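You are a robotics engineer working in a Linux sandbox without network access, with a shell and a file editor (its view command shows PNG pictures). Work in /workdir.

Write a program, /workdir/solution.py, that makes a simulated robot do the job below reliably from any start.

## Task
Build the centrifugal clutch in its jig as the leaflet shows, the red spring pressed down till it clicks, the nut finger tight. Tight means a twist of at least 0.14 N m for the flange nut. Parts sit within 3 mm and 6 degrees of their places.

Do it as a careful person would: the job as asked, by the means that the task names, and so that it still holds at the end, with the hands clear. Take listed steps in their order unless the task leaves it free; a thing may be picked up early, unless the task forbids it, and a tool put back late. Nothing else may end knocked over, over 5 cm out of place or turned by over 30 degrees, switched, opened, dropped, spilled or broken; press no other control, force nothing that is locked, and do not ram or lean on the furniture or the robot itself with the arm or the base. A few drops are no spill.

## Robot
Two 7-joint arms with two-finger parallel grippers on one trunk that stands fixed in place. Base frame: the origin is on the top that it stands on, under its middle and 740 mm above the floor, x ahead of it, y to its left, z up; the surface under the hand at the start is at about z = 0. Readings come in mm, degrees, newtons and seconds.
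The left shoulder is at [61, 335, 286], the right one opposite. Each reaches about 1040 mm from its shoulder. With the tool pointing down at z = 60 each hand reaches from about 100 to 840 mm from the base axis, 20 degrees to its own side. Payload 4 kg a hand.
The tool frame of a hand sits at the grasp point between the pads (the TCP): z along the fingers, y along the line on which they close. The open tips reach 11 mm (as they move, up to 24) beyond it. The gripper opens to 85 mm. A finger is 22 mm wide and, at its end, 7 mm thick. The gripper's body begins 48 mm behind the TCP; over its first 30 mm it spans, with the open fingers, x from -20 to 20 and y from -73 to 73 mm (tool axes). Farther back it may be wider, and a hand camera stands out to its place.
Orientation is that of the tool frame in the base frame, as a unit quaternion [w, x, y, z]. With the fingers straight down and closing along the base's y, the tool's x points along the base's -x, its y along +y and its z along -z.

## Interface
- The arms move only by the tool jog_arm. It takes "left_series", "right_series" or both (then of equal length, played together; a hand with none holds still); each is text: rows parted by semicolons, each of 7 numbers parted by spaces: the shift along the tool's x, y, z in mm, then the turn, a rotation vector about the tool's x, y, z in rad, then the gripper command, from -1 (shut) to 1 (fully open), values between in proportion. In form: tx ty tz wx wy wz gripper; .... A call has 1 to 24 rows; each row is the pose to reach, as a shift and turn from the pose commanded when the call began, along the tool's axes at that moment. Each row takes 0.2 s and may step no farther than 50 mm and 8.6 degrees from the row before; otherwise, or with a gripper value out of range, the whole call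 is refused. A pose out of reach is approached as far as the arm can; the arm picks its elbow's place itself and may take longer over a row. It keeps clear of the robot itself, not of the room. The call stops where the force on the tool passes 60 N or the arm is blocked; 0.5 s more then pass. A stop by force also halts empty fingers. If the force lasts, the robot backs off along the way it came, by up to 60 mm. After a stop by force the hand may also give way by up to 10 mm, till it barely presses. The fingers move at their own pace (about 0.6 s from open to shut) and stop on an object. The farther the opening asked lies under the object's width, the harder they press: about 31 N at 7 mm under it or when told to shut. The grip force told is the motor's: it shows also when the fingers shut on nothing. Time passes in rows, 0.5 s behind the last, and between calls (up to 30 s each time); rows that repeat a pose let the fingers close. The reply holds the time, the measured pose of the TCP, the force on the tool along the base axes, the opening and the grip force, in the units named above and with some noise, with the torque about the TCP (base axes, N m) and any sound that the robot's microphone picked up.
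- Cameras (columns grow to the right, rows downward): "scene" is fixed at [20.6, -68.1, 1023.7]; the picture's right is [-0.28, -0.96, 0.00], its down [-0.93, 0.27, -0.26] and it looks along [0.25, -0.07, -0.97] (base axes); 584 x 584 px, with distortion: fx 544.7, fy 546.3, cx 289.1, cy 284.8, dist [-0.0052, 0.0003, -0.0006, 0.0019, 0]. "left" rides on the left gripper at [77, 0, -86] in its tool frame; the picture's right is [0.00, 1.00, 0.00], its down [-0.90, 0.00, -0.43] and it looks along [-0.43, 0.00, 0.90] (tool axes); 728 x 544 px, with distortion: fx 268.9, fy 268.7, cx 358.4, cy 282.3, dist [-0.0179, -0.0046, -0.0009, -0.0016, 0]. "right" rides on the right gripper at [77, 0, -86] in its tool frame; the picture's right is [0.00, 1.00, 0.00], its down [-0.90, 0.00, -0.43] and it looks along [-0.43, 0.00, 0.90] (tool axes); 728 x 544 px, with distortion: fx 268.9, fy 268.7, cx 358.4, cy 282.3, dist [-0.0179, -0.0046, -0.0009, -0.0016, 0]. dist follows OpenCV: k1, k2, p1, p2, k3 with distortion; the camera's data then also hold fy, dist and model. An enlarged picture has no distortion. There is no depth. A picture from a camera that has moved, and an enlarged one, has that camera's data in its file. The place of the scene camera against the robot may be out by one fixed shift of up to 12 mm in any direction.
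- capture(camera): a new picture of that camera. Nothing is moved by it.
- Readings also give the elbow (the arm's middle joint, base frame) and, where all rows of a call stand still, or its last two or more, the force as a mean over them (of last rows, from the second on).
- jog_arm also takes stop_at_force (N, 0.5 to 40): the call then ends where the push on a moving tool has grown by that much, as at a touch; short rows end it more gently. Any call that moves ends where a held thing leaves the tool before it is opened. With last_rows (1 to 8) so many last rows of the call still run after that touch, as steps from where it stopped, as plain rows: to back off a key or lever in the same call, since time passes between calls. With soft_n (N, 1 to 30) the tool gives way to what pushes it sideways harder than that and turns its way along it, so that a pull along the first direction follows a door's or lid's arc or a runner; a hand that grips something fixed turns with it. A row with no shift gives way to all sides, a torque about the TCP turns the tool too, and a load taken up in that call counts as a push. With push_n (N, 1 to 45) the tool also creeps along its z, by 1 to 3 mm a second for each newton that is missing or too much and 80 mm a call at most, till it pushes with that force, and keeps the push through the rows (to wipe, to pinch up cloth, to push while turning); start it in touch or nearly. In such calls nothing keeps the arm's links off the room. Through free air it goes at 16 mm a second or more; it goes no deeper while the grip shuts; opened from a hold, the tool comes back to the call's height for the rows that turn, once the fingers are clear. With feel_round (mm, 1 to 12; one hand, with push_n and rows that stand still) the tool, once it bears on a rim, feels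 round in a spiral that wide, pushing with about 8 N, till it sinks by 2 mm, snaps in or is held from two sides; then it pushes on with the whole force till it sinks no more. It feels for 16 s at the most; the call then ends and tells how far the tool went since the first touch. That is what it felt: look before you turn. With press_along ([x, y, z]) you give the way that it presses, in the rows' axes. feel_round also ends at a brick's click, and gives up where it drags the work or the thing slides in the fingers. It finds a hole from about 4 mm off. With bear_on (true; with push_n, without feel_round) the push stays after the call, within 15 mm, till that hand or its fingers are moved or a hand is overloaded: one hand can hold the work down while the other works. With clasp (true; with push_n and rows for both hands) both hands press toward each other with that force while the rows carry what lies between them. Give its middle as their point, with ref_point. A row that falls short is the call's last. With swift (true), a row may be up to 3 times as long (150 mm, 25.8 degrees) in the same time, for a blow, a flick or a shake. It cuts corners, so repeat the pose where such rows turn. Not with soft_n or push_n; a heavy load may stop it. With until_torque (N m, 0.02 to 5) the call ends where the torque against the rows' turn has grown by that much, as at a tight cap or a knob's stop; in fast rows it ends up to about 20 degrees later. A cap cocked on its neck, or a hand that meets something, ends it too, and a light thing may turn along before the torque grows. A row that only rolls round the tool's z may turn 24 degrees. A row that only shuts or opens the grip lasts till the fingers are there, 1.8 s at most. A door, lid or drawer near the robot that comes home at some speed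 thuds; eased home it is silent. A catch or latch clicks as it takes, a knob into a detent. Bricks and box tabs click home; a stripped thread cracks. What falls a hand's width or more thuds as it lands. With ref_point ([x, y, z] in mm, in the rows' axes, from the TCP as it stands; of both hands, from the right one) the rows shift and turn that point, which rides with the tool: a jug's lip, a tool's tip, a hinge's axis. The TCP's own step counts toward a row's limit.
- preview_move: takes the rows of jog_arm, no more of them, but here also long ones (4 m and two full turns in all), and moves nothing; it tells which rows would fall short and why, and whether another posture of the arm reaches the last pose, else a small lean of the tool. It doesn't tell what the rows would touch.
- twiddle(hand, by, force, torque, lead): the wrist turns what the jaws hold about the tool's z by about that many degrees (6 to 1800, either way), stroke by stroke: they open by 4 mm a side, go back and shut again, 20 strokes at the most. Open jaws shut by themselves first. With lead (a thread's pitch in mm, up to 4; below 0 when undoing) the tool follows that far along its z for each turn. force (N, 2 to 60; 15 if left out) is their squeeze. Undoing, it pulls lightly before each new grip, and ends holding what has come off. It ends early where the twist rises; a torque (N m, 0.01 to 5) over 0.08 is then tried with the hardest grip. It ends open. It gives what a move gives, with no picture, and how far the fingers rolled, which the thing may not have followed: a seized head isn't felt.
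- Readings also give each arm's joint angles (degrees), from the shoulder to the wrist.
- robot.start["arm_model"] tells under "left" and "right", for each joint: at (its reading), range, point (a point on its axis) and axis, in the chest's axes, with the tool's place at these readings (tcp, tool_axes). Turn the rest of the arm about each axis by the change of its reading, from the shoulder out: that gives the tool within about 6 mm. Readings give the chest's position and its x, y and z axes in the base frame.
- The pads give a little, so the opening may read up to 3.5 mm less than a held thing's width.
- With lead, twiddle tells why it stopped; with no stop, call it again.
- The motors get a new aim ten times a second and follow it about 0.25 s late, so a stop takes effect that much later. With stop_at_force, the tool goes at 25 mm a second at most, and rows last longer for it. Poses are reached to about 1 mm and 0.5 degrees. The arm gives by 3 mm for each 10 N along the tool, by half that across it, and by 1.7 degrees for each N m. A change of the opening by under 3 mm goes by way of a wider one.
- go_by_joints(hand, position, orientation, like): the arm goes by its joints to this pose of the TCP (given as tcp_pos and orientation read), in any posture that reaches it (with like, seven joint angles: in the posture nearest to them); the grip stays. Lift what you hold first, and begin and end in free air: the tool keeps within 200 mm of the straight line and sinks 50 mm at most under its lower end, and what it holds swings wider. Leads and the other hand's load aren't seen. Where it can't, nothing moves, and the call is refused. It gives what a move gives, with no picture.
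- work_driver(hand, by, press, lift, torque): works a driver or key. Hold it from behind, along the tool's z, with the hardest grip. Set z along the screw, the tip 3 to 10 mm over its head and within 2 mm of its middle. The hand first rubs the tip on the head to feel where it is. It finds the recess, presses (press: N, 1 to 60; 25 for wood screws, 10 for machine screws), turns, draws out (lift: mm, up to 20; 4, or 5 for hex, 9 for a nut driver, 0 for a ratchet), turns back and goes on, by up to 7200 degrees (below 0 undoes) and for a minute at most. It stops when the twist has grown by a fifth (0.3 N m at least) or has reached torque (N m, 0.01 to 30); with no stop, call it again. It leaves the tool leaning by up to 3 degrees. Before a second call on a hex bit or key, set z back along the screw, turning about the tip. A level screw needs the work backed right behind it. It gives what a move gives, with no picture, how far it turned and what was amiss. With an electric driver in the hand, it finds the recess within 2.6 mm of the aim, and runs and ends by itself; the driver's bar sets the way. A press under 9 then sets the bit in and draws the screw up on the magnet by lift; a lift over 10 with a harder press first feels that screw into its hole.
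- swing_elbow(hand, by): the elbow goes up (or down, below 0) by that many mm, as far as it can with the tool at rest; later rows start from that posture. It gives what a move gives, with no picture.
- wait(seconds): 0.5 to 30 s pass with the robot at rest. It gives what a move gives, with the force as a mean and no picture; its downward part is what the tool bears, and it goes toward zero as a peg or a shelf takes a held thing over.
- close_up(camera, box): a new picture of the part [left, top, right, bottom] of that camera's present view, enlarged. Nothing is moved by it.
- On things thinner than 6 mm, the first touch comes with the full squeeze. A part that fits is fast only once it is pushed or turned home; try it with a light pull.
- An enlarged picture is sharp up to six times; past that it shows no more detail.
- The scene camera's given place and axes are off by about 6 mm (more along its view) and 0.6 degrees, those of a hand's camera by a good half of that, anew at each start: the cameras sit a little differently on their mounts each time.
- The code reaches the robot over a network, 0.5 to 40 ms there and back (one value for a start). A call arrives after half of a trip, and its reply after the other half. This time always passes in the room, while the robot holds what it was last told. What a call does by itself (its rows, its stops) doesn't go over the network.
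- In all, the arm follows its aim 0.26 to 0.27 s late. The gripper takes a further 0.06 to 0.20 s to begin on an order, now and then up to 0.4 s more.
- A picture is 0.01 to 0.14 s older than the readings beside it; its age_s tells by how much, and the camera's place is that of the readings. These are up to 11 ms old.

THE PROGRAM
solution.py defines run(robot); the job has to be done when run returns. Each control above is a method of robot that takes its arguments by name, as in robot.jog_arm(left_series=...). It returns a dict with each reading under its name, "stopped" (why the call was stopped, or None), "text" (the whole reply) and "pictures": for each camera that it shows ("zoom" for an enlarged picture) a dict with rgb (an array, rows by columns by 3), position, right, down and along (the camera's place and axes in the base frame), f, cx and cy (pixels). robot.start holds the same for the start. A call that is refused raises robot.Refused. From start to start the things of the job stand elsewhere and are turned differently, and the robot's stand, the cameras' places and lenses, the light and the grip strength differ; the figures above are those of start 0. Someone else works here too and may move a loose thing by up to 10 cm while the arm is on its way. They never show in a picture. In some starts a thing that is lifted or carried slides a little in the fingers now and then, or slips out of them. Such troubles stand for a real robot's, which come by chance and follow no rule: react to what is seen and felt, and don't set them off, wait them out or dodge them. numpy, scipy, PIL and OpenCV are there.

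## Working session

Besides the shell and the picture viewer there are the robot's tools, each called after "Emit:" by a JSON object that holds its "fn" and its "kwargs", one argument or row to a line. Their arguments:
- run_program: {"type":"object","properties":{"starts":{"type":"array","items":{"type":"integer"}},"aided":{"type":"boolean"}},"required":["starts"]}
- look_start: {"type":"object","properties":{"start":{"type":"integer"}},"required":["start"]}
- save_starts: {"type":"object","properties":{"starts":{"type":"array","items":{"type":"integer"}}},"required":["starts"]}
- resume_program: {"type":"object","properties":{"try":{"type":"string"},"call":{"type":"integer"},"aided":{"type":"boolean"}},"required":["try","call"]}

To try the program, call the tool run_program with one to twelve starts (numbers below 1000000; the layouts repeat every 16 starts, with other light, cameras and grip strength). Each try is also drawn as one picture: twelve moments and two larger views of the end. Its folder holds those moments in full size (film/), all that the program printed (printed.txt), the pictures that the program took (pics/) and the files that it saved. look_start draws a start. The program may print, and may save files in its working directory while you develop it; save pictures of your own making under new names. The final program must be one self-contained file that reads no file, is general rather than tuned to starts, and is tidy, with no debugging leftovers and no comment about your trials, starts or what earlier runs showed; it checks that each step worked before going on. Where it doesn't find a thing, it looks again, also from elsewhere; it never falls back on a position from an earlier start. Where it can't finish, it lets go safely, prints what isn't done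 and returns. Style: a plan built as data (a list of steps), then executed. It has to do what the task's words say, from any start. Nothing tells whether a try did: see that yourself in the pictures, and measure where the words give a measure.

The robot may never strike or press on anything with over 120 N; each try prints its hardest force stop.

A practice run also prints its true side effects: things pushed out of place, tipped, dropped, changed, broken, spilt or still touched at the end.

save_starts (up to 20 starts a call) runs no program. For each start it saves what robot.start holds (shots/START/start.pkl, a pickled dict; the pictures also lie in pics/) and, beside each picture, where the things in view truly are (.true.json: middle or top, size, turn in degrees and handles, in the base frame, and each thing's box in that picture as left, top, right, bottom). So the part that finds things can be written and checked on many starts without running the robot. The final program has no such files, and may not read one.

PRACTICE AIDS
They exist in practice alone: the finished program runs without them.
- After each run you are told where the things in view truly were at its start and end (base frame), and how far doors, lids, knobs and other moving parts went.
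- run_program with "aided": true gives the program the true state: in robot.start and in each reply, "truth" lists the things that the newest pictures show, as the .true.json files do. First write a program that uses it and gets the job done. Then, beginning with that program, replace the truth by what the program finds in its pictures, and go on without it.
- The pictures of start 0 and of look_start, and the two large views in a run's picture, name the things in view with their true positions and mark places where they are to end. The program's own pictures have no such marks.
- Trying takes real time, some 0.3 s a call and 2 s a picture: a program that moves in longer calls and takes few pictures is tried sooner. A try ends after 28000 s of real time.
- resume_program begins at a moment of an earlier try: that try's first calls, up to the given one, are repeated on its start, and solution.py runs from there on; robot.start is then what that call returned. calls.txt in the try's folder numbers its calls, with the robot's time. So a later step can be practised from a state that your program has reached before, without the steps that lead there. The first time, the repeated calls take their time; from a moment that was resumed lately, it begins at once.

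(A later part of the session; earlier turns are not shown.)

```bash
cd /workdir && cat dev/p4_view.py dev/p5_find.py
```

```text
# ---------------------------------------------------------------- pictures

class View:
    """A picture with the pose of its camera; `screens` are (shape, pose) pairs that may hide things in it."""

    def __init__(self, picture):
        self.rgb = np.ascontiguousarray(picture["rgb"])
        axes = np.c_[picture["right"], picture["down"], picture["along"]]
        self.told = pose(picture["position"], Rotation.from_matrix(axes).as_matrix())
        self.pose, self.tool = self.told, None
        self.focal = np.array([picture["f"], picture.get("fy", picture["f"])])
        self.centre = np.array([picture["cx"], picture["cy"]])
        self.bend = picture.get("dist", (0, 0))[:2]
        self.size = np.array(self.rgb.shape[1::-1])
        self.screens = []
        self.tones = {}

    @property
    def eye(self):
        return self.pose[:3, 3]

    def project(self, points):
        local = apply(inverse(self.pose), points)
        flat = local[..., :2] / np.maximum(local[..., 2:], 1.0)
        square = np.minimum((flat ** 2).sum(-1, keepdims=True), 4.0)
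        return flat * (1 + self.bend[0] * square + self.bend[1] * square ** 2) * self.focal + self.centre

    def shows(self, pixels, margin=2):
        return ((pixels > margin) & (pixels < self.size - 1 - margin)).all(-1)

    def ray(self, pixels):
        flat = (np.asarray(pixels, float) - self.centre) / self.focal
        flat /= 1 + self.bend[0] * (flat ** 2).sum(-1, keepdims=True)
        return unit(np.concatenate([flat, np.ones_like(flat[..., :1])], -1)) @ self.pose[:3, :3].T

    def at_height(self, pixels, z):
        rays = self.ray(pixels)
        return self.eye + rays * (z - self.eye[2]) / np.minimum(rays[..., 2:], -0.02)

    def scale(self, point):
        """Pixels per mm at a point."""
        return self.focal[0] / max((point - self.eye) @ self.pose[:3, 2], 1.0)

    def tone(self, blur):
        """Log brightness and two log colour ratios; the latter are stressed, as shadows leave them alone."""
        blur = max(0.8, round(blur * 2) / 2)
        if blur not in self.tones:
            r, g, b = cv2.split(np.log(cv2.GaussianBlur(self.rgb.astype(np.float32), (0, 0), blur) + 25))
            self.tones[blur] = cv2.merge([(r + g + b) / 3, 2.0 * (r - g), 1.2 * ((r + g) / 2 - b)])
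        return self.tones[blur]

    def sample(self, image, pixels):
        pixels = pixels.astype(np.float32)
        return cv2.remap(image, pixels[..., 0], pixels[..., 1], cv2.INTER_LINEAR, borderMode=cv2.BORDER_REPLICATE)

    def outline(self, shape, where):
        """The shape's visible edges: points in its own frame, their pixels, and the normals in the picture."""
        points, tangents = shape.edges(apply(inverse(where), self.eye))
        world = apply(where, points)
        pixels = self.project(world)
        seen = self.shows(pixels)
        for screen, place in self.screens:
            back = inverse(place)
            seen &= ~screen.hides(apply(back, world), apply(back, self.eye))
        along = unit(self.project(apply(where, points + 0.1 * tangents)) - pixels)
        return points[seen], pixels[seen], np.c_[along[:, 1], -along[:, 0]][seen]

    def match(self, shape, where, spread):
        """For each edge point of the shape, the edges that the picture has within a few spreads (mm) of it."""
        points, pixels, normals = self.outline(shape, where)
        if len(points) < 5:
            return None
        scale = self.scale(apply(where, shape.middle))
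        spread = max(spread * scale, 0.7)
        step = max(0.5, spread / 4)
        offsets = np.arange(-14, 15) * step
        tone = self.tone(max(step, 0.12 * scale))
        line = pixels[:, None] + normals[:, None] * offsets[:, None]
        aside = np.c_[-normals[:, 1], normals[:, 0]][:, None] * max(1.0, 0.4 * scale, step)
        left, middle, right = (self.sample(tone, line + k * aside) for k in (-1, 0, 1))
        profile = (left + middle + right) / 3
        width = max(step, 0.12 * scale, 0.8)
        across = np.linalg.norm(profile[:, 2:] - profile[:, :-2], axis=2) / (2 * step)
        along = np.linalg.norm(right - left, axis=2)[:, 1:-1] / (2 * norm(aside[0]))
        a, b, c = across[:, :-2], across[:, 1:-1], across[:, 2:]
        contrast = 2.5 * width * np.maximum(b - 1.5 * along[:, 1:-1], 0)
        strength = contrast ** 2 / (contrast ** 2 + 0.12 ** 2) * ((b > a) & (b >= c))
        found = offsets[2:-2] + step * np.clip((a - c) / (2 * (a + c - 2 * b) - 1e-9), -0.5, 0.5)
        return Match(self, points, pixels, normals, found, strength, spread, scale)


@dataclass
class Match:
    view: View
    points: np.ndarray
    pixels: np.ndarray
    normals: np.ndarray
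    found: np.ndarray
    strength: np.ndarray
    spread: float
    scale: float

    def moved(self, where):
        """How far each point lies along its normal from where it was looked for."""
        return ((self.view.project(apply(where, self.points)) - self.pixels) * self.normals).sum(1)

    def pull(self, moved):
        """Each point's way to the edges near it, and how much it counts."""
        gap = self.found - moved[:, None]
        weight = self.strength * np.exp(-0.5 * (gap / self.spread) ** 2)
        total = weight.sum(1)
        return (weight * gap).sum(1) / (total + 1e-9), total / (total + 0.3)

    def support(self):
        """For each point, from 0 to 1, how well an edge of the picture bears it out."""
        return (np.sqrt(self.strength) * np.exp(-0.5 * (self.found / self.spread) ** 2)).max(1)


def settle(values, limits, spreads, matches_at, moved_at):
    """Moves parameters till model edges lie on picture edges; `limits` are their expected sizes."""
    values, limits = np.array(values, float), np.array(limits, float)
    for spread in spreads:
        matches = matches_at(values, spread)
        if not matches:
            break
        moved = moved_at(values, matches)
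        nudges = np.eye(len(values)) * np.minimum(limits, 1.0) * 0.01
        slopes = [(np.concatenate(moved_at(values + nudge, matches)) - np.concatenate(moved)) / nudge.max()
                  for nudge in nudges]
        slope = np.array(slopes).T
        cuts = np.cumsum([len(m) for m in moved])[:-1]
        noise = np.concatenate([np.full(len(m.points), 3 * m.spread) for m in matches])
        change = np.zeros(len(values))
        for _ in range(6):
            now = np.split(np.concatenate(moved) + slope @ change, cuts)
            gap, weight = (np.concatenate(k) for k in zip(*(m.pull(n) for m, n in zip(matches, now))))
            weighted = slope.T * weight / noise ** 2
            change += np.linalg.solve(weighted @ slope + np.diag(limits ** -2.0),
                                      weighted @ gap - (values + change) / limits ** 2)
        values += change
    return values


COARSE, FINE = (2.0, 1.4, 1.0, 0.7), (0.7, 0.5, 0.35, 0.25, 0.18, 0.18)


def fit(shape, where, views, spreads=FINE, shifts=(10, 10, 10), turns=(20, 20, 20), axes=None):
    """Refines a pose in the views. Shifts and turns say how far it may be off, along `axes` or the base's."""
    frame = pose(apply(where, shape.middle), axes)
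    local = inverse(frame) @ where

    def placed(values):
        return frame @ twist(values) @ local

    def matches_at(values, spread):
        return [m for m in (view.match(shape, placed(values), spread) for view in views) if m]

    def moved_at(values, matches):
        return [m.moved(placed(values)) for m in matches]

    limits = np.maximum(np.r_[shifts, np.radians(turns)], 1e-5)
    return placed(settle(np.zeros(6), limits, spreads, matches_at, moved_at))


def agreement(shape, where, views, spread=0.3):
    """From 0 to 1, how much of the shape's outline the pictures show at this pose."""
    matches = [view.match(shape, where, spread) for view in views]
    return float(np.mean([m.support().mean() if m else 0.0 for m in matches]))


# ---------------------------------------------------------------- finding things

def colour_logs(rgb):
    """Log brightness, log red over green, and log blue over green."""
    r, g, b = np.moveaxis(np.log(np.asarray(rgb, np.float32) + 8), -1, 0)
    return np.stack([(r + g + b) / 3, r - g, b - g], -1)


def is_green(logs):
    return (logs[..., 1] + logs[..., 2] < -0.11) & (logs[..., 1] - logs[..., 2] < 0.24) & (logs[..., 0] > 3.9)


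def plan_view(view, frame, low, high, cell, z):
    """The picture's colour logs on a grid in a level frame, and where the picture has them."""
    grid = np.stack(np.meshgrid(*(np.arange(a, b, cell) for a, b in zip(low, high)), indexing="ij"), -1)
    world = apply(frame, np.dstack([grid, np.full(grid.shape[:2], z)]))
    pixels = view.project(world)
    seen = view.shows(pixels) & ((world - view.eye) @ view.pose[:3, 2] > 50)
    if view.tool is not None:
        local = apply(inverse(view.pose), world)
        seen &= local[..., 1] < 0.15 * local[..., 2]
    smooth = cv2.GaussianBlur(view.rgb, (0, 0), max(0.6, 0.5 * cell * view.scale(world.mean((0, 1)))))
    return grid, colour_logs(view.sample(smooth, pixels)), seen


def patches(mask, least=1):
    """The connected patches of a mask, the largest first."""
    count, labels, stats, _ = cv2.connectedComponentsWithStats(mask.astype(np.uint8))
    return [labels == k for k in sorted(range(1, count), key=lambda k: -stats[k, 4]) if stats[k, 4] >= least]


def disc(size):
    return cv2.getStructuringElement(cv2.MORPH_ELLIPSE, (size, size))


def opened(mask, size):
    return cv2.morphologyEx(mask.astype(np.uint8), cv2.MORPH_OPEN, disc(size)) > 0


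def closed(mask, size):
    return cv2.morphologyEx(mask.astype(np.uint8), cv2.MORPH_CLOSE, disc(size)) > 0


def find_board(views):
    """The green board's pose, its y toward the white leaflet; None if too little of it shows."""
    plans = [plan_view(view, np.eye(4), (0, -700), (1000, 700), 4, BOARD_TOP) for view in views]
    grid = plans[0][0]
    green = np.any([opened(is_green(logs) & seen, 7) for _, logs, seen in plans], 0)
    if green.sum() * 16 < 0.35 * BOARD_SIZE.prod():
        return None
    best = (-np.inf, None)
    evidence = np.where(green, 1.0, np.where(np.any([seen for *_, seen in plans], 0), -0.3, 0.0)).astype(np.float32)
    for yaw in np.arange(0, 180, 2.0):
        stencil = np.zeros((181, 181), np.float32)
        corners = apply(turn(Z, yaw), np.c_[rectangle(-1, 1, -1, 1) * BOARD_SIZE / 2, np.zeros(4)])[:, :2] / 4 + 90
        cv2.fillPoly(stencil, [np.round(corners[:, ::-1]).astype(np.int32)], 1.0)
        score = cv2.filter2D(evidence, -1, stencil, borderType=cv2.BORDER_CONSTANT)
        if score.max() > best[0]:
            best = (score.max(), shift(*grid[np.unravel_index(score.argmax(), score.shape)]) @ turn(Z, yaw))
    sides = (best[1], best[1] @ turn(Z, 180))
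    return max(sides, key=lambda board: sum(paper_beside(view, board)[1].sum() for view in views))


def board_colour(view, board):
    """The board's colour logs in this picture; they give the picture's brightness and colour cast."""
    _, logs, seen = plan_view(view, board, -BOARD_SIZE / 2, BOARD_SIZE / 2, 4, BOARD_TOP)
    green = is_green(logs) & seen
    return np.median(logs[green], 0) if green.sum() > 30 else None


def paper_beside(view, board):
    """A grid along the board's far side, and where it shows paper."""
    grid, logs, seen = plan_view(view, board, (-450, BOARD_SIZE[1] / 2 + 6), (450, BOARD_SIZE[1] / 2 + 100), 1, 0)
    tone = board_colour(view, board)
    if tone is None:
        return grid, np.zeros_like(seen)
    bright, red, blue = np.moveaxis(logs - tone, -1, 0)
    return grid, seen & (bright > 0.25) & (blue > -0.08) & (red < 0.24)


def find_leaflet(views, board):
    """The pose of the middle of the leaflet's foot, or None if the pictures don't show the whole foot."""
    grids, papers = zip(*(paper_beside(view, board) for view in views))
    grid, paper = grids[0], np.any(papers, 0)
    strips = cv2.morphologyEx(paper.astype(np.uint8), cv2.MORPH_OPEN, np.ones((41, 1), np.uint8)) > 0
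    columns = strips.any(1)
    if columns.sum() < 0.7 * LEAFLET_WIDTH:
        return None
    along, foot = grid[columns, 0, 0], grid[0, strips[columns].argmax(1), 1]
    line = (0, np.median(foot))
    for band in (9, 4, 2):
        near = np.abs(foot - np.polyval(line, along)) < band
        line = np.polyfit(along[near], foot[near], 1)
    if abs(np.ptp(along[near]) - LEAFLET_WIDTH) > 25:
        return None
    middle = (along[near].min() + along[near].max()) / 2
    return board @ shift(middle, np.polyval(line, middle) - 2) @ turn(Z, heading((1, line[0])))


def find_back_plate(view, board):
    """The rough place of the brass back plate on the board, or None."""
    grid, logs, seen = plan_view(view, board, -BOARD_SIZE / 2, BOARD_SIZE / 2, 2, BOARD_TOP + PLATE_TOP)
    _, red, blue = np.moveaxis(logs - board_colour(view, board), -1, 0)
    found = patches(closed(seen & (blue < -0.22) & (red + blue < -0.03), 9), 300)
    if not found:
        return None
    middle, _ = cv2.minEnclosingCircle(grid[found[0]].astype(np.float32))
    return pose(apply(board, (*middle, BOARD_TOP)))


class EdgeMap:
    """For every direction, each pixel's nearness to an edge of that direction, at a coarse scale."""
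    DIRECTIONS = 8

    def __init__(self, view, point, half, resolution):
        self.view, self.resolution = view, resolution
        scale = view.scale(point)
        self.factor = resolution / scale
        self.origin = view.project(point) - half * scale
        size = int(2 * half * resolution)
        pixels = self.origin + np.stack(np.meshgrid(np.arange(size), np.arange(size)), -1) / self.factor
        tone = view.sample(view.tone(0.5 / self.factor), pixels)
        dx, dy = (cv2.Sobel(tone, cv2.CV_32F, *order) / 4 for order in ((1, 0), (0, 1)))
        xx, xy, yy = (dx * dx).sum(2), (dx * dy).sum(2), (dy * dy).sum(2)
        power = np.hypot(xx - yy, 2 * xy)
        angle = np.arctan2(2 * xy, xx - yy) / 2
        step = np.dstack([np.cos(angle), np.sin(angle)])
        cells = np.stack(np.meshgrid(np.arange(size), np.arange(size)), -1)
        crest = (power >= view.sample(power, cells + step)) & (power >= view.sample(power, cells - step))
        strength = power / (power + 0.13 ** 2) * crest * view.shows(pixels)
        self.maps = np.zeros((self.DIRECTIONS, size, size), np.float32)
        for k in range(self.DIRECTIONS):
            layer = (strength * np.cos(angle - k * np.pi / self.DIRECTIONS) ** 12).astype(np.float32)
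            self.maps[k] = np.maximum.reduce([layer, 0.8 * cv2.dilate(layer, disc(3)), 0.45 * cv2.dilate(layer, disc(5))])

    def best_shift(self, shape, where, reach):
        """Slides the shape's outline over the picture by up to `reach` mm; gives the best score and the ray to
        the shape's middle there."""
        _, pixels, normals = self.view.outline(shape, where)
        if len(pixels) < 10:
            return 0.0, None
        keep = slice(None, None, max(1, len(pixels) // 140))
        span, size = int(reach * self.resolution), self.maps.shape[1]
        cells = np.round((pixels[keep] - self.origin) * self.factor).astype(int) - span
        layers = np.round(np.arctan2(normals[keep, 1], normals[keep, 0]) / np.pi * self.DIRECTIONS).astype(int)
        total = np.zeros((2 * span + 1, 2 * span + 1), np.float32)
        for (x, y), layer in zip(cells, layers % self.DIRECTIONS):
            if 0 <= min(x, y) and max(x, y) + 2 * span < size:
                total += self.maps[layer, y:y + 2 * span + 1, x:x + 2 * span + 1]
        row, column = np.unravel_index(total.argmax(), total.shape)
        pixel = self.view.project(apply(where, shape.middle)) + (np.array([column, row]) - span) / self.factor
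        return float(total.max()) / len(cells), self.view.ray(pixel)


def slide_to_edges(shape, guesses, views, reach, resolution=1.3):
    """Each guessed pose moved to where its outline suits the pictures best, with a score; the best first.
    With one picture it keeps its height."""
    point = apply(guesses[0], shape.middle)
    maps = [EdgeMap(view, point, 1.3 * shape.radius + reach + 12, resolution) for view in views]
    scored = []
    for where in guesses:
        scores, rays = zip(*(edges.best_shift(shape, where, reach) for edges in maps))
        if min(scores) > 0:
            middle = apply(where, shape.middle)
            across = [np.eye(3) - np.outer(ray, ray) for ray in rays]
            rows = np.vstack([*across, 0.02 * Z])
            wanted = np.r_[np.ravel([a @ (view.eye - middle) for a, view in zip(across, views)]), 0]
            move = np.linalg.lstsq(rows, wanted, rcond=None)[0]
            scored.append((np.mean(scores) - 0.03 * norm(rows @ move - wanted), pose(move) @ where))
    return sorted(scored, key=lambda pair: -pair[0])


def calibrate(views, places):
    """The camera's error on its mount, and the back plate's pose, from views in which it was found at `places`."""
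    marks = BACK_PLATE.points[::9]
    targets = [view.project(apply(place, marks)) for view, place in zip(views, places)]
    start = pose((*np.mean([place[:2, 3] for place in places], 0), BOARD_TOP), places[0][:3, :3])
    limits = np.array([10, 10, 0.3, 1e-4, 1e-4, 0.1, 5, 5, 5, 0.012, 0.012, 0.012])

    def placed(values):
        for view in views:
            view.pose = view.told @ twist(values[6:])
        return start @ twist(values[:6])

    def misses(values):
        where = apply(placed(values), marks)
        return np.r_[np.ravel([(v.project(where) - t) / 10 for v, t in zip(views, targets)]), values / limits]

    def matches_at(values, spread):
        where = placed(values)
        return [m for m in (view.match(BACK_PLATE, where, spread) for view in views) if m]

    def moved_at(values, matches):
        where = placed(values)
        return [m.moved(where) for m in matches]

    values = settle(least_squares(misses, np.zeros(12), x_scale=limits).x, limits, FINE, matches_at, moved_at)
    return twist(values[6:]), placed(values)
```

```bash
cd /workdir && cat dev/p6_arm.py dev/p7_room.py
```

```text
# ---------------------------------------------------------------- arms

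DOWN = pose(rotation=np.diag([-1.0, 1.0, -1.0]))
OPEN = 85.0


def tool_pose(position, yaw, lean=(0, 0, 0)):
    """The tool pointing down, turned by yaw about the vertical and then leant by a rotation vector."""
    return pose(position) @ twist(np.r_[0, 0, 0, np.radians(lean)]) @ turn(Z, yaw) @ DOWN


def yaw_and_lean(tool):
    lean = swing(-Z, tool[:3, 2])
    return heading(-(inverse(lean) @ tool)[:3, 0]), np.degrees(untwist(lean)[3:])


def tip_depth(opening):
    """How far the finger tips reach beyond the TCP; they move on an arc."""
    return 24.3 - 57.15 + np.sqrt(57.15 ** 2 - (opening / 2 - 5.5) ** 2)


@functools.lru_cache(maxsize=8)
def hand_shape(opening):
    """What of the fingers may stand between the hand's camera and a part."""
    shape, tip = Shape(), tip_depth(opening)
    for side in (-1, 1):
        for half_width, thickness, back, front in ((11.5, 8.5, 24, -0.5), (14, 20, 40, 24), (20, 31, 60, 40)):
            across = sorted(side * (opening / 2 + np.array([-1, thickness])))
            shape.prism(rectangle(-half_width, half_width, *across), tip - back, tip - front, drawn=False)
    return shape.prism(rectangle(-38, 38, -45, 45), -70, -55, drawn=False).build()


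@functools.lru_cache(maxsize=64)
def hand_points(opening):
    """Points on the hand and wrist in the tool's frame, each with the room that it needs around it."""
    tip, inner, rows = tip_depth(opening), opening / 2, []
    for back, half_width, thickness, room in ((0, 11, 7, 0.3), (6, 11, 7, 0.3), (14, 11, 8, 0.5), (25, 13, 13, 1.5),
                                              (38, 19, 22, 3), (52, 20, 31, 4)):
        rows += [(x, side * (inner + y), tip - back, room) for side in (-1, 1)
                 for x in np.linspace(-half_width, half_width, 5) for y in (0, thickness / 2, thickness)]
    rows += [(x, y, -56, 10) for x in (-14, 0, 14) for y in np.linspace(-54, 54, 8)]
    rows += [(0, y, -80, 25) for y in (-45, 45)] + [(x, 0, -80, 25) for x in (-20, 0, 20)]
    rows += [(x, y, z, 9) for x, z in ((58, -90), (80, -80), (99, -72), (108, -98)) for y in (-22, 0, 22)]
    rows += [(50, y, -160, 35) for y in (-25, 25)] + [(0, 0, -z, 54) for z in range(115, 320, 40)]
    return np.array(rows, float)


def zyz(rotation):
    return np.degrees([np.arctan2(rotation[1, 2], rotation[0, 2]), np.arccos(np.clip(rotation[2, 2], -1, 1)),
                       np.arctan2(rotation[2, 1], -rotation[2, 0])])


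class Trouble(Exception):
    """Something didn't go as it should, but may be tried again."""


class Lost(Exception):
    """The job can't be finished."""


class Link:
    """The robot with its newest readings."""

    def __init__(self, robot):
        self.robot, self.Refused = robot, robot.Refused
        self.readings = dict(robot.start)
        self.clicks = 0

    def call(self, name, **arguments):
        reply = getattr(self.robot, name)(**arguments)
        self.readings.update(reply)
        self.clicks += any("heard" in line and ("snap" in line or "click" in line) for line in reply["text"].splitlines())
        return reply


class Arm:
    def __init__(self, link, name):
        self.link, self.name = link, name
        model = link.readings["arm_model"][name]
        joints = np.array(model["point"]) + link.readings["chest position"]
        self.sense = -np.sign(model["axis"][0][2])
        self.ranges = np.array(model["range"])
        self.shoulder = np.r_[joints[0, :2], joints[1, 2]]
        self.upper, self.fore = norm(joints[3] - joints[1]), norm(joints[5] - joints[3])
        self.hand = norm(np.array(model["tcp"]) - model["point"][5])
        self.lens = link.readings["pictures"][name]
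        self.told_mount = inverse(self.pose) @ View(self.lens).pose
        self.lever = self.told_mount[:3, :3].T @ self.told_mount[:3, 3]
        self.correction = np.eye(4)
        self.home = self.pose
        self.grip = OPEN

    def reading(self, key):
        return self.link.readings[f"{self.name}_{key}"]

    @property
    def pose(self):
        w, x, y, z = self.reading("orientation")
        return pose(self.reading("tcp_pos"), Rotation.from_quat([x, y, z, w]).as_matrix())

    @property
    def opening(self):
        return self.reading("grip_width")

    @property
    def mount(self):
        return self.told_mount @ self.correction

    def wrist(self, tool):
        return tool[:3, 3] - self.hand * tool[:3, 2]

    def posture(self, tool):
        """Joint angles and the elbow's place for this tool pose with the elbow on top; None out of reach."""
        span = self.wrist(tool) - self.shoulder
        length = norm(span)
        if not abs(self.upper - self.fore) < length < self.upper + self.fore:
            return None
        along = span / length
        hinge = unit(np.cross(Z, along))
        ahead = (self.upper ** 2 - self.fore ** 2 + length ** 2) / (2 * length)
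        upper = ahead * along + np.sqrt(self.upper ** 2 - ahead ** 2) * np.cross(along, hinge)
        fore = unit(span - upper)
        bend = angle_between(upper, fore)
        forearm = np.c_[np.cross(hinge, fore), hinge, fore]
        roll, nod, spin = zyz(forearm.T @ tool[:3, :3] @ np.diag([-1.0, -1.0, 1.0]))
        if abs(roll) > 110:
            roll, nod, spin = wrap(roll + 180), -nod, wrap(spin + 180)
        pitch = angle_between(Z, fore) * np.sign(fore @ np.cross(hinge, Z)) - bend
        angles = np.array([-self.sense * heading(span), wrap(pitch), 0, bend, self.sense * roll, nod, self.sense * spin])
        return angles, self.shoulder + upper

    def slack(self, tool):
        """How many degrees the joint nearest to its end has to spare, less what it should keep."""
        found = self.posture(tool)
        if found is None:
            return -90.0
        spare = np.minimum(found[0] - self.ranges[:, 0], self.ranges[:, 1] - found[0])
        keep = [10, 10, 0, 3 if found[0][3] > 90 else 16, 10, 5, 20]
        return float((spare - keep).min())

    def sweep(self, start, goal):
        """Poses from start to goal on which the wrist goes round the shoulder and the roll stays in its range."""
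        ends = []
        for tool in (start, goal):
            span = self.wrist(tool) - self.shoulder
            yaw, lean = yaw_and_lean(tool)
            roll = (yaw - heading(span)) % 360
            found = self.posture(tool)
            if found:
                roll += 360 * round((180 - self.sense * (found[0][6] + found[0][4]) - roll) / 360)
            ends.append(np.r_[norm(span[:2]), heading(span), tool[2, 3], roll, lean])
        count = int(max(norm(goal[:3, 3] - start[:3, 3]) / 30, abs(ends[1][3] - ends[0][3]) / 7,
                        norm(ends[1][4:] - ends[0][4:]) / 5)) + 1
        path = []
        for radius, bearing, height, roll, *lean in np.linspace(*ends, count + 1)[1:]:
            tool = tool_pose((0, 0, height), bearing + roll, lean)
            tool[:2, 3] = self.shoulder[:2] + polar(radius, bearing) + self.hand * tool[:2, 2]
            path.append(tool)
        return path

    def aimed(self, point, roll, tilt, distance, above=0.0):
        """The tool pose at which the camera has a point `above` degrees over the middle of its picture.
        Roll counts from the bearing of the point; at a tilt of 25 the camera looks straight down."""
        tool = turn(Z, heading(point - self.shoulder) + roll) @ turn(Y, tilt) @ DOWN
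        return pose(point - apply(tool @ self.mount @ turn(X, above), distance * Z)) @ tool

    def series(self, rows):
        command = 2 * self.grip / OPEN - 1
        return {f"{self.name}_series": ";".join(" ".join(f"{v:.5f}" for v in [*row, command]) for row in rows)}

    def jog(self, rows, **options):
        return self.link.call("jog_arm", **self.series(rows), **options)

    def follow(self, path, pace=45.0, rest=0, **options):
        """Moves through poses by at most `pace` mm a row; gives why the arm was stopped, if it was."""
        path = list(path)
        while path:
            back, rows, last = inverse(self.pose), [], np.zeros(6)
            while path and len(rows) < 24 - rest:
                row = untwist(back @ path[0])
                if norm(row[3:]) > 2.6 and rows:
                    break
                count = int(max(norm(row[:3] - last[:3]) / pace, np.degrees(norm(row[3:] - last[3:])) / 8.3)) + 1
                last = last + (row - last) / count
                rows.append(last)
                if count == 1:
                    path.pop(0)
            reply = self.jog(rows + [last] * (0 if path else rest), **options)
            if reply["stopped"]:
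                return reply["stopped"]
        return None

    def go_exactly(self, tool):
        """Moves straight to a pose, and takes out what is left of the way without chasing the arm's own scatter."""
        stopped = self.follow([tool], pace=12, rest=1)
        for _ in range(4):
            miss = untwist(inverse(self.pose) @ tool)
            if stopped or (norm(miss[:3]) < 0.65 and np.degrees(norm(miss[3:])) < 0.5):
                break
            stopped = self.jog([0.65 * miss] * 2)["stopped"]
        if stopped:
            raise Trouble(f"the {self.name} arm was stopped: {stopped}")

    def feel_way(self, move, force, pace=2.2):
        """Shifts the tool slowly by a vector in the base frame; tells whether it touched something on the way."""
        move = self.pose[:3, :3].T @ move
        count = min(24, int(norm(move) / pace) + 1)
        reply = self.jog([np.r_[move * k / count, 0, 0, 0] for k in range(1, count + 1)], stop_at_force=force)
        return bool(reply["stopped"])

    def bear_down(self, force, rows=8, **options):
        """Presses straight down on what the tool touches."""
        return self.jog([np.zeros(6)] * rows, push_n=force, press_along=(-self.pose[2, :3]).tolist(), **options)

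    def set_grip(self, opening):
        self.grip = float(np.clip(opening, 0, OPEN))
        self.jog([np.zeros(6)] * 2)

    def can_follow(self, path):
        back = inverse(self.pose)
        reply = self.link.call("preview_move", **self.series([untwist(back @ tool) for tool in path]))
        return "every row is in reach" in reply["text"]

    def raise_elbow(self):
        """Brings the elbow back on top if it has drifted."""
        found = self.posture(self.pose)
        if found and norm(found[1] - self.reading("elbow")) > 90:
            self.link.call("swing_elbow", hand=self.name, by=found[1][2] - self.reading("elbow")[2])

    def photo(self, point, half):
        """An enlarged picture that reaches `half` mm to each side of a point."""
        local = apply(inverse(self.pose @ self.mount), point)
        flat = local[:2] / max(local[2], 1.0)
        flat *= 1 + self.lens["dist"][0] * min(flat @ flat, 3.0)
        size = np.array(self.lens["rgb"].shape[1::-1])
        reach = np.minimum(self.lens["f"] * half / max(local[2], 1.0) * size / size[1], size / 2)
        middle = np.clip(flat * self.lens["f"] + (self.lens["cx"], self.lens["cy"]), reach, size - reach)
        box = [int(v) for v in np.r_[middle - reach, middle + reach]]
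        picture = self.link.call("close_up", camera=self.name, box=box)["pictures"]["zoom"]
        view = View(picture)
        view.told[:3, 3] = self.reading("tcp_pos") + view.told[:3, :3] @ self.lever
        view.pose = view.told @ self.correction
        view.tool = view.told @ inverse(self.told_mount)
        view.screens = [(hand_shape(round(self.opening)), view.tool)]
        return view


# ---------------------------------------------------------------- the room, and ways through it

def box_distance(points, low, high):
    beyond = np.maximum(low - points, points - high)
    return np.linalg.norm(np.maximum(beyond, 0), axis=-1) + np.minimum(beyond.max(-1), 0)


def post_distance(points, posts):
    """Distance to the nearest of upright cylinders, given as rows of x, y, radius and top."""
    side = np.linalg.norm(points[:, None, :2] - posts[:, :2], axis=2) - posts[:, 2]
    above = points[:, None, 2] - posts[:, 3]
    return (np.hypot(np.maximum(side, 0), np.maximum(above, 0)) + np.minimum(np.maximum(side, above), 0)).min(1)


class Room:
    """What the arms must keep clear of. The board's frame lies on the table, its y toward the leaflet."""

    def __init__(self, arms):
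        self.arms = arms
        self.board = None
        self.leaflet = None
        self.jig = None
        self.things = []
        self.marks = np.zeros((0, 2))

    def floor(self, point):
        inside = (np.abs(apply(inverse(self.board), point)[..., :2]) < BOARD_SIZE / 2).all(-1)
        return np.where(inside, BOARD_TOP, 0.0)

    def over_jig(self, point):
        return norm(point[:2] - self.jig[:2, 3]) < 48

    def ground_distance(self, points):
        half = BOARD_SIZE / 2
        local = apply(inverse(self.board), points)
        return np.minimum(points[:, 2], box_distance(local, np.r_[-half, -50], np.r_[half, BOARD_TOP]))

    def leaflet_distance(self, points):
        """Distance to the leaflet, or to the wall that may stand right behind it."""
        if self.leaflet is None:
            frame, half_width = self.board @ shift(y=BOARD_SIZE[1] / 2 + 25), np.inf
        else:
            frame, half_width = self.leaflet, LEAFLET_WIDTH / 2 + 5
        along, behind, z = apply(inverse(frame), points).T
        face = unit([-LEAFLET_HEIGHT, LEAFLET_LEAN]) @ [behind, z]
        sheet = np.maximum.reduce([np.abs(along) - half_width, face, z - LEAFLET_HEIGHT])
        return np.minimum(sheet - np.minimum(z / 15, 4), WALL_BEHIND - behind)

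    def posts(self, at_jig=False):
        """The robot's trunk and the jig as upright cylinders. For work at the jig, it counts with plate and pins alone."""
        posts = [(0, 0, 55, 1200), *((*arm.shoulder[:2], 50, arm.shoulder[2] + 50) for arm in self.arms)]
        if self.jig is not None:
            base = pose(self.jig[:3, 3], self.board[:3, :3])
            if at_jig:
                base, bulk = self.jig, [(*polar(PIN_CIRCLE, angle), 3, TALL_PIN_TOP) for angle in THIRDS]
                bulk.append((0, 0, 36, PLATE_TOP))
            else:
                bulk = [(x, y, 15, 14) for x in (-33, 33) for y in (-12, 12, -25, 25)]
                bulk += [(0, 0, 42, TALL_PIN_TOP + 8), (0, 0, 22, SHOULDER), (0, 0, 12, SHAFT_TOP + 4)]
            posts += [(*apply(base, (x, y, 0))[:2], radius, base[2, 3] + top) for x, y, radius, top in bulk]
        return np.array(posts, float)

    def bulk_distance(self, points, but=(), at_jig=False):
        """Distance to whatever stands on the table."""
        distance = np.minimum(self.leaflet_distance(points), post_distance(points, self.posts(at_jig)))
        for thing in self.things:
            if thing.solid and thing not in but:
                distance = np.minimum(distance, thing.distance(points))
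        return distance

    def clearance(self, arm, tool, opening, load=None, but=(), at_jig=False):
        """The least room to spare round the arm, and round the points of its load, with the tool at this pose."""
        hand = hand_points(round(opening))
        points, needs = [apply(tool, hand[:, :3])], [hand[:, 3]]
        found = arm.posture(tool)
        if found:
            points.append(np.linspace(arm.wrist(tool), found[1], 5)[1:])
            needs.append(np.linspace(54, 60, 4))
        if load is not None:
            points.append(apply(tool, load))
            needs.append(np.full(len(load), 6.0))
        points, needs = np.vstack(points), np.concatenate(needs)
        distance = np.minimum(self.ground_distance(points), self.bulk_distance(points, but, at_jig))
        for other in self.arms:
            if other is not arm:
                chain = [other.posture(other.home)[1], other.wrist(other.home), apply(other.home, (0, 0, -30))]
                links = np.vstack([np.linspace(a, b, 7) for a, b in zip(chain, chain[1:])])
                sizes = np.r_[np.full(7, 62), np.linspace(62, 110, 7)]
                distance = np.minimum(distance, (np.linalg.norm(points[:, None] - links, axis=2) - sizes).min(1))
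        return float((distance - needs).min())

    def in_sight(self, eye, point, but=(), at_jig=False):
        line = point + np.arange(15, norm(eye - point), 8)[:, None] * unit(eye - point)
        return self.bulk_distance(line, but, at_jig).min() > (-5 if at_jig else 4)

    def raised(self, arm, tool, height):
        """The tool lifted to a height, and brought in or out as far as the arm needs for that."""
        outward = np.r_[unit(arm.wrist(tool)[:2] - arm.shoulder[:2]), 0]
        lifted = shift(z=max(height - tool[2, 3], 0)) @ tool
        for step in (0, -15, 15, -30, 30, -60, 60, -100):
            if arm.slack(pose(step * outward) @ lifted) > -2:
                return pose(step * outward) @ lifted
        return lifted

    def routes(self, arm, goal, load=None, but=()):
        """Clear ways from where the tool is to the goal, the most direct first."""
        start = arm.pose
        ways = [[]] if norm(start[:2, 3] - goal[:2, 3]) < 60 else []
        ways += [[self.raised(arm, start, z), self.raised(arm, goal, z)] for z in (100, 150, 190, 250, 330)]
        for z in (190, 300):
            bearing = heading(self.board[:3, 3] - arm.shoulder)
            hub = tool_pose((*arm.shoulder[:2] + polar(400, bearing), z), bearing + 180)
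            ways.append([self.raised(arm, start, z), hub, self.raised(arm, goal, z)])
        start_room, goal_room = (self.clearance(arm, tool, arm.grip, load, but) - 1 for tool in (start, goal))
        least_slack = min(-3.0, arm.slack(start) - 1)

        def clear(tool):
            from_start, to_goal = (norm(tool[:2, 3] - end[:2, 3]) for end in (start, goal))
            needed = min(6, start_room + max(from_start - 20, 0) / 10, max(goal_room, -1) + max(to_goal - 20, 0) / 10)
            return arm.slack(tool) >= least_slack and self.clearance(arm, tool, arm.grip, load, but) >= needed

        for stops in ways:
            stops = [start, *stops, goal]
            path = [tool for a, b in zip(stops, stops[1:]) if norm(a - b) > 1e-6 for tool in arm.sweep(a, b)]
            if all(map(clear, path)):
                yield path or [goal]

    def travel(self, arm, goal, load=None, but=(), then=()):
        """Takes the tool to the goal if there is a clear way from which the poses `then` can be reached too."""
        for other in self.arms:
            if other is not arm and norm(other.pose[:3, 3] - other.home[:3, 3]) > 15:
                if not self.travel(other, other.home):
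                    raise Trouble(f"the {other.name} arm can't get out of the way")
        for path in itertools.islice(self.routes(arm, goal, load, but), 2):
            marks = [path[k] for k in np.unique(np.linspace(0, len(path) - 1, 18).astype(int))]
            if arm.can_follow([*marks, *then]):
                stopped = arm.follow(path, rest=2)
                if stopped:
                    raise Trouble(f"the {arm.name} arm was stopped on its way: {stopped}")
                arm.raise_elbow()
                return True
        return False
```

```bash
cd /workdir && cat dev/p8_job.py dev/p90_things.py
```

```text
# ---------------------------------------------------------------- getting to know the place

class Bench:
    """The robot at its bench: it knows where things are, and looks again when in doubt."""

    def __init__(self, robot):
        self.link = Link(robot)
        self.arms = [Arm(self.link, "left"), Arm(self.link, "right")]
        self.room = Room(self.arms)

    def first_look(self):
        """Finds the board roughly, and parks the arms."""
        pictures = self.link.readings["pictures"]
        views = [View(pictures["scene"])]
        for arm in self.arms:
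            views.append(View(pictures[arm.name]))
            views[-1].tool = arm.pose
        self.room.board = find_board(views)
        for yaw in (0, 90, 180) if self.room.board is None else ():
            for arm in self.arms:
                tool = tool_pose((*arm.shoulder[:2] + polar(380, -15 * arm.sense), 380), yaw * arm.sense)
                arm.follow(arm.sweep(arm.pose, tool), rest=1)
                views.append(arm.photo(apply(arm.pose, 400 * Z), 1000))
            views.append(View(self.link.call("capture", camera="scene")["pictures"]["scene"]))
            self.room.board = find_board(views)
            if self.room.board is not None:
                break
        if self.room.board is None:
            raise Trouble("the board is nowhere to be seen")
        for arm in self.arms:
            self.park(arm)

    def park(self, arm):
        """Chooses a resting place high up to the arm's own side, and goes there with the elbow on top."""
        for bearing in arm.sense * np.array([25, 10, 0, -10, -20]):
            home = tool_pose((*arm.shoulder[:2] + polar(300, bearing), 345), bearing + 90 * arm.sense)
            if self.room.clearance(arm, home, OPEN) > 5:
                break
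        arm.home = home
        x, y, z, w = Rotation.from_matrix(home[:3, :3]).as_quat()
        try:
            self.link.call("go_by_joints", hand=arm.name, position=home[:3, 3].tolist(), orientation=[w, x, y, z],
                           like=arm.posture(home)[0].tolist())
        except self.link.Refused:
            arm.follow(arm.sweep(arm.pose, home))
            arm.raise_elbow()

    def arms_for(self, point):
        """The arms, the one better placed for this point first."""
        return sorted(self.arms, key=lambda arm: abs(norm(point[:2] - arm.shoulder[:2]) - 330)
                      + 90 * (norm(arm.pose[:3, 3] - arm.home[:3, 3]) < 15))

    def look(self, arm, point, half, unlike=None, **sight):
        """A picture that reaches `half` mm round a point, from above or from another side than the view `unlike`;
        None if the arm finds no place for it."""
        above, nearest = (17, 370) if half > 100 else (4, 175 + half / 2)
        arm.grip, options = OPEN, []
        for roll, tilt, more in itertools.product(range(40, 321, 20), (0, -12, -25, -35, 22), (0, 55, 120, 220)):
            tool = arm.aimed(point, roll, 25 - above + tilt, nearest + more, above)
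            eye = apply(tool, arm.mount[:3, 3])
            if unlike is None or angle_between(eye - point, unlike.eye - point) > 23:
                turning = np.degrees(norm(untwist(inverse(arm.pose) @ tool)[3:]))
                options.append((more + 0.3 * turning + 2 * abs(tilt + (25 if unlike else 0)), eye, tool))
        usable = (tool for _, eye, tool in sorted(options, key=lambda option: option[0])
                  if arm.slack(tool) > 0 and (half > 100 or self.room.in_sight(eye, point, **sight))
                  and self.room.clearance(arm, tool, arm.grip) > 5)
        for tool in itertools.islice(usable, 12):
            if self.room.travel(arm, tool):
                return arm.photo(point, half)
        return None

    def two_views(self, point, half, **sight):
        """Pictures of a point from two sides, or none."""
        views = []
        for arm in self.arms_for(point):
            while view := self.look(arm, point, half, views[0] if views else None, **sight):
                views.append(view)
                if len(views) == 2:
                    return views
        return []

    def overview(self, point, half=190):
        views = (self.look(arm, point, half) for arm in self.arms_for(point))
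        return next(filter(None, views), None)

    def board_tiles(self):
        tiles = apply(self.room.board, [(x, y, 0) for x, y in ((-240, -90), (-240, 90), (0, 90), (0, -90), (240, -90), (240, 90))])
        return tiles if tiles[0][1] < tiles[-1][1] else tiles[::-1]

    def table_tiles(self):
        tiles = [(-330, 280), (-450, 60), (-430, -200), (-220, -280), (0, -280), (220, -280), (430, -200), (450, 60), (330, 280)]
        return apply(self.room.board, np.c_[tiles, np.zeros(len(tiles))])

    def learn_place(self):
        """Measures the board, the jig and the leaflet, and calibrates both hand cameras. Gives views of it all."""
        room = self.room
        self.first_look()
        for across in (0, 80, -80):
            view = self.overview(apply(room.board, (0, across, 0)), 1000)
            if view:
                room.board = fit(BOARD, room.board, [view], (12, 8, 5, 3), shifts=(30, 30, 0), turns=(0, 0, 5))
                room.jig = find_back_plate(view, room.board)
            if room.jig is not None:
                break
        else:
            raise Trouble("the back plate is not to be seen in the jig")
        for arm in self.arms_for(room.jig[:3, 3]):
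            self.calibrate(arm)
        views = list(filter(None, map(self.overview, self.board_tiles())))
        room.board = fit(BOARD, room.board, views, (4, 3, 2, 1.4, 1), shifts=(30, 30, 0), turns=(0, 0, 5))
        room.leaflet = find_leaflet(views, room.board)
        return views

    def calibrate(self, arm):
        """Looks at the back plate from several sides to learn how the camera sits on the hand."""
        room, views, places = self.room, [], []
        looks = [(70, 15, 290), (140, 0, 190), (215, 22, 200), (290, 0, 190), (250, 0, 270), (180, 0, 270), (100, 0, 230)]
        if arm.sense < 0:
            looks = [(360 - roll, tilt, distance) for roll, tilt, distance in looks]
        for roll, tilt, distance in looks:
            middle = apply(room.jig, BACK_PLATE.middle)
            tool = arm.aimed(middle, roll, tilt, distance)
            if len(views) == 4 or arm.slack(tool) < 0 or not room.travel(arm, tool):
                continue
            view = arm.photo(middle, 60)
            guesses = [room.jig @ turn(Z, yaw) for yaw in ([0] if views else np.arange(-60, 60, 4))]
            place = slide_to_edges(BACK_PLATE, guesses, [view], 18)[0][1]
            place = fit(BACK_PLATE, place, [view], COARSE + FINE, turns=(1, 1, 5))
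            if agreement(BACK_PLATE, place, [view]) > 0.5:
                room.jig = levelled(pose((*place[:2, 3], BOARD_TOP), place[:3, :3]))
                views.append(view)
                places.append(levelled(place))
        if len(views) < 3:
            raise Trouble(f"the {arm.name} camera doesn't get a good view of the back plate")
        arm.correction, room.jig = calibrate(views, places)


# ---------------------------------------------------------------- loose things

class Thing:
    """Something loose: the part that it seems to be, how it lies, and how much it is like each kind of part."""

    def __init__(self, part, where, likeness=None, views=()):
        self.part, self.where, self.views = part, where, views
        self.likeness = likeness or {part: 1.0}
        self.solid = self.likeness[part] * part.shape.radius ** 0.5 > 1.45
        self.middle = apply(where, part.shape.middle)
        cells = np.argwhere(part.shape.grid[::6, ::6, ::3]) * (6, 6, 3) * part.shape.cell + part.shape.low
        points = apply(where, np.vstack([part.shape.points, cells]))
        points = points[np.argsort(-points[:, 2])]
        tops = points[np.unique(np.round(points[:, :2] / 3.5), axis=0, return_index=True)[1]]
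        self.posts = np.c_[tops[:, :2], np.full(len(tops), 2.0), tops[:, 2]]
        self.radius = np.linalg.norm(tops[:, :2] - self.middle[:2], axis=1).max() + 2

    def hope(self, part):
        """How likely it is to be such a part."""
        return self.likeness.get(part, 0) ** 2 / self.likeness[self.part]

    def distance(self, points):
        distance = post_distance(points, np.array([[*self.middle[:2], self.radius, self.posts[:, 3].max()]]))
        near = distance < 12
        distance[near] = post_distance(points[near], self.posts)
        return distance


def resting(part, rotation, point, floor):
    """The part turned that way, with its middle over the point and its lowest corner on the floor."""
    middle = apply(rotation, part.shape.middle)
    return shift(*(point[:2] - middle[:2]), floor - apply(rotation, part.shape.corners)[:, 2].min()) @ rotation


def rest_turns(part, rests, coarseness=2.6):
    """The ways in which a part may be turned when it lies on a level floor."""
    step = np.clip(np.degrees(coarseness / part.shape.radius), 4, 12)
    axis = np.r_[polar(1, part.pinches[0].heading), 0]
    for rest in rests:
        period = part.period if rest % 180 == 0 else 360
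        for yaw in np.linspace(0, period, max(1, int(period / step)), endpoint=False):
            yield turn(Z, yaw) @ turn(axis, rest)


def face_up(part, where):
    if part.two_faced and where[2, 2] < 0:
        return where @ shift(z=part.height) @ turn(X, 180)
    return where


def distinct(scored, count, angle=20):
    """The best few of the scored poses that are turned differently from each other."""
    chosen = []
    for _, where in scored:
        if len(chosen) < count and all(np.degrees(norm(untwist(inverse(c) @ where)[3:])) > angle for c in chosen):
            chosen.append(where)
    return chosen


def usual_colour(logs, region, stride=5, reach=8):
    """The median of the colour logs of a region round each cell."""
    sparse = np.where(region[..., None], logs, np.nan)[::stride, ::stride]
    padded = np.pad(sparse, ((reach, reach), (reach, reach), (0, 0)), constant_values=np.nan)
    windows = np.lib.stride_tricks.sliding_window_view(padded, (2 * reach + 1,) * 2, (0, 1))[::2, ::2]
    ranked = np.sort(windows.reshape(*windows.shape[:3], -1), -1)
    median = np.take_along_axis(ranked, np.isfinite(ranked).sum(-1, keepdims=True) // 2, -1)[..., 0]
    return cv2.resize(median.astype(np.float32), logs.shape[1::-1], interpolation=cv2.INTER_NEAREST)


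def colour_likeness(part, colour):
    return np.exp(-0.5 * (((colour - part.colour) / (0.6, 0.16, 0.22)) ** 2).sum(-1))


class Overview:
    """What a picture from high up shows lying on the board and on the table round it."""
    CELL = 1.5

    def __init__(self, view, room):
        self.view, self.room = view, room
        middle = apply(inverse(room.board), view.at_height(view.size / 2, 0))[:2]
        self.low = middle - 330
        grid, logs, seen = plan_view(view, room.board, self.low, middle + 330, self.CELL, BOARD_TOP)
        self.cells = apply(room.board, np.dstack([grid, np.full(seen.shape, BOARD_TOP)]))
        coarse = self.cells[::2, ::2].reshape(-1, 3)
        hidden = np.zeros(len(coarse), bool)
        for height in (0, 14, 30, 50, 75, 100, 150, 200, 260):
            points = coarse + (view.eye - coarse) * (height - BOARD_TOP) / (view.eye[2] - BOARD_TOP)
            hidden |= np.minimum(post_distance(points, room.posts()) - 1, room.leaflet_distance(points) - 3) < 0
        hidden = hidden.reshape(self.cells[::2, ::2].shape[:2]).repeat(2, 0).repeat(2, 1)
        self.seen = seen & ~hidden[:seen.shape[0], :seen.shape[1]]
        on_board = (np.abs(grid) < BOARD_SIZE / 2).all(-1)
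        usual = np.where(on_board[..., None], usual_colour(logs, on_board & self.seen), usual_colour(logs, ~on_board & self.seen))
        bright, red, blue = np.moveaxis(np.nan_to_num(logs - usual), -1, 0)
        self.odd = opened(closed(opened(self.seen & ((np.hypot(red, blue) > 0.075) | (bright > 0.3)), 2), 3), 3)
        relief = cv2.GaussianBlur(logs[..., 0], (0, 0), 1) - cv2.GaussianBlur(logs[..., 0], (0, 0), 4)
        self.marks = self.cells[on_board & self.seen & (self.odd | (np.abs(relief) > 0.05))][::5, :2]
        tone = board_colour(view, room.board)
        self.colours = None if tone is None else logs - tone

    def shows(self, thing):
        """Whether the picture has the thing's place and what is round it."""
        rim = thing.middle + np.c_[arc(0.7 * thing.radius), np.zeros(60)]
        rim = self.view.at_height(self.view.project(rim), BOARD_TOP)
        cells = np.round((apply(inverse(self.room.board), rim)[:, :2] - self.low) / self.CELL).astype(int)
        return self.seen[tuple(np.clip(cells, 0, len(self.seen) - 1).T)].mean() > 0.9

    def silhouette(self, part, where):
        middle = self.view.at_height(self.view.project(apply(where, part.shape.middle)), BOARD_TOP)
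        near = np.linalg.norm(self.cells - middle, axis=2) < 1.3 * part.shape.radius
        eye, cells = apply(inverse(where), self.view.eye), apply(inverse(where), self.cells[near])
        near[near] = part.shape.hides(cells + 40 * unit(cells - eye), eye)
        return near

    def compare(self, part, patch):
        """How much a patch is like the part, with the pose that suits best and the cells that it covers."""
        middle, radius = cv2.minEnclosingCircle(self.cells[patch][:, :2].astype(np.float32))
        hued = 1.0 if self.colours is None else (colour_likeness(part, self.colours[patch]) > 0.15).mean()
        if radius < 0.45 * part.shape.radius or hued < 0.08:
            return 0.0, None, None
        floor = self.room.floor(np.r_[middle, 0])
        point = self.view.at_height(self.view.project(np.r_[middle, BOARD_TOP]), floor + part.height / 2)
        guesses = [resting(part, rotation, point, floor) for rotation in rest_turns(part, part.rests, 4)]
        reach = np.clip(radius - 0.6 * part.shape.radius, 8, 45)
        best = (0.0, None, None)
        for where in distinct(slide_to_edges(part.shape, guesses, [self.view], reach, 1.0), 2):
            where = fit(part.shape, where, [self.view], (2.0, 1.4, 1.0, 0.7), shifts=(10, 10, 1), turns=(10, 10, 20))
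            covered = self.silhouette(part, where)
            shared = covered & patch
            if shared.sum() > 20:
                score = agreement(part.shape, where, [self.view], 0.6) * shared.sum() / (covered & self.seen).sum()
                score *= (shared.sum() / patch.sum()) ** 0.4
                if self.colours is not None:
                    score *= 0.2 + 0.8 * colour_likeness(part, np.median(self.colours[shared], 0))
                best = max(best, (1.5 * score, where, covered), key=lambda found: found[0])
        return best

    def things(self, parts):
        things, todo = [], patches(self.odd, 45)
        while todo and len(things) < 25:
            patch = todo.pop(0)
            found = {}
            for part in sorted(parts, key=lambda part: -part.shape.radius):
                if not any(found[kind][0] > 0.4 and kind.shape.radius > 2 * part.shape.radius for kind in found):
                    found[part] = self.compare(part, patch)
            part = max(found, key=lambda part: found[part][0])
            score, where, covered = found[part]
            if score > 0.04:
                things.append(Thing(part, where, {kind: found[kind][0] for kind in found if found[kind][0] > 0.04}))
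                todo += patches(opened(patch & (cv2.dilate(covered.astype(np.uint8), disc(7)) == 0), 3), 60)
        return things


def recognise(part, point, floor, views, reach=14, taken=()):
    """How well the part suits the pictures near a point, and at which pose; not at the places that are `taken`."""
    shape, best = part.shape, (0.0, None)

    def refine(scored, count):
        scored = [pair for pair in scored if all(norm(apply(pair[1], shape.middle) - other) > 6 for other in taken)]
        fitted = [fit(shape, where, views, (1.4, 1.0, 0.7, 0.5, 0.35)) for where in distinct(scored, count)]
        return max([best, *((agreement(shape, where, views), where) for where in fitted)], key=lambda pair: pair[0])

    guesses = [resting(part, rotation, point, floor) for rotation in rest_turns(part, part.rests)]
    level = slide_to_edges(shape, guesses, views, reach)
    best = refine(level, 3)
    if level and best[0] < 0.66:
        leans = [turn(np.r_[polar(1, way), 0], lean) for way in range(0, 360, 45) for lean in (14, 28)]
        guesses = [resting(part, lean @ turn(Z, yaw) @ pose(rotation=where[:3, :3]), point, floor)
                   for where in distinct(level, 3) for lean in leans for yaw in ((-6, 0, 6) if part.period else (0,))]
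        best = refine(slide_to_edges(shape, guesses, views, reach), 4)
    if best[1] is None:
        return best
    where = fit(shape, best[1], views)
    return agreement(shape, where, views), face_up(part, where)


def trued(part, where, views):
    """A part that lies nearly level is taken to lie quite level."""
    if tilt_of(where) > 3.5:
        return where
    middle = shift(*apply(where, part.shape.middle))
    return fit(part.shape, middle @ swing(where[:3, 2], Z) @ inverse(middle) @ where, views, FINE[2:], turns=(0, 0, 10))


# ---------------------------------------------------------------- ways to hold a part

@dataclass
class Grip:
    """`tool` is the tool's pose in the part's frame when the fingers have closed."""
    pinch: Pinch
    tool: np.ndarray
    cost: float


def grip_of(pinch, lean=0.0, aside=0.0, shallower=0.0):
    tool = pose(pinch.point) @ turn(Z, pinch.heading - 90) @ DOWN @ turn(Y, lean)
    return tool @ shift(x=pinch.aside + aside, z=pinch.depth - shallower - tip_depth(pinch.width))


def fitting_grips(part):
    return [Grip(pinch, grip_of(pinch, shallower=less), 12 * less)
            for pinch in part.pinches if pinch.for_fitting for less in (0, 0.6, 1.2, 1.8)]


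def other_grips(part, where):
    """Grips from any side that come from above and touch the part with the pads alone."""
    grips = []
    for pinch, lean in itertools.product(part.pinches, range(-180, 180, 10)):
        slant = angle_between((where @ grip_of(pinch, lean))[:3, 2], -Z)
        for aside, less in itertools.product((0, -4, 4, -7, 7), (0, 1.2, -2)) if slant < 62 else ():
            tool = grip_of(pinch, lean, aside - pinch.aside, less)
            if not part.shape.contains(apply(tool, hand_points(round(pinch.width + 3))[:, :3])).any():
                grips.append(Grip(pinch, tool, 0.3 * slant + 2 * abs(aside) + 4 * abs(less) + 20 * (not pinch.for_fitting)))
    return grips
```

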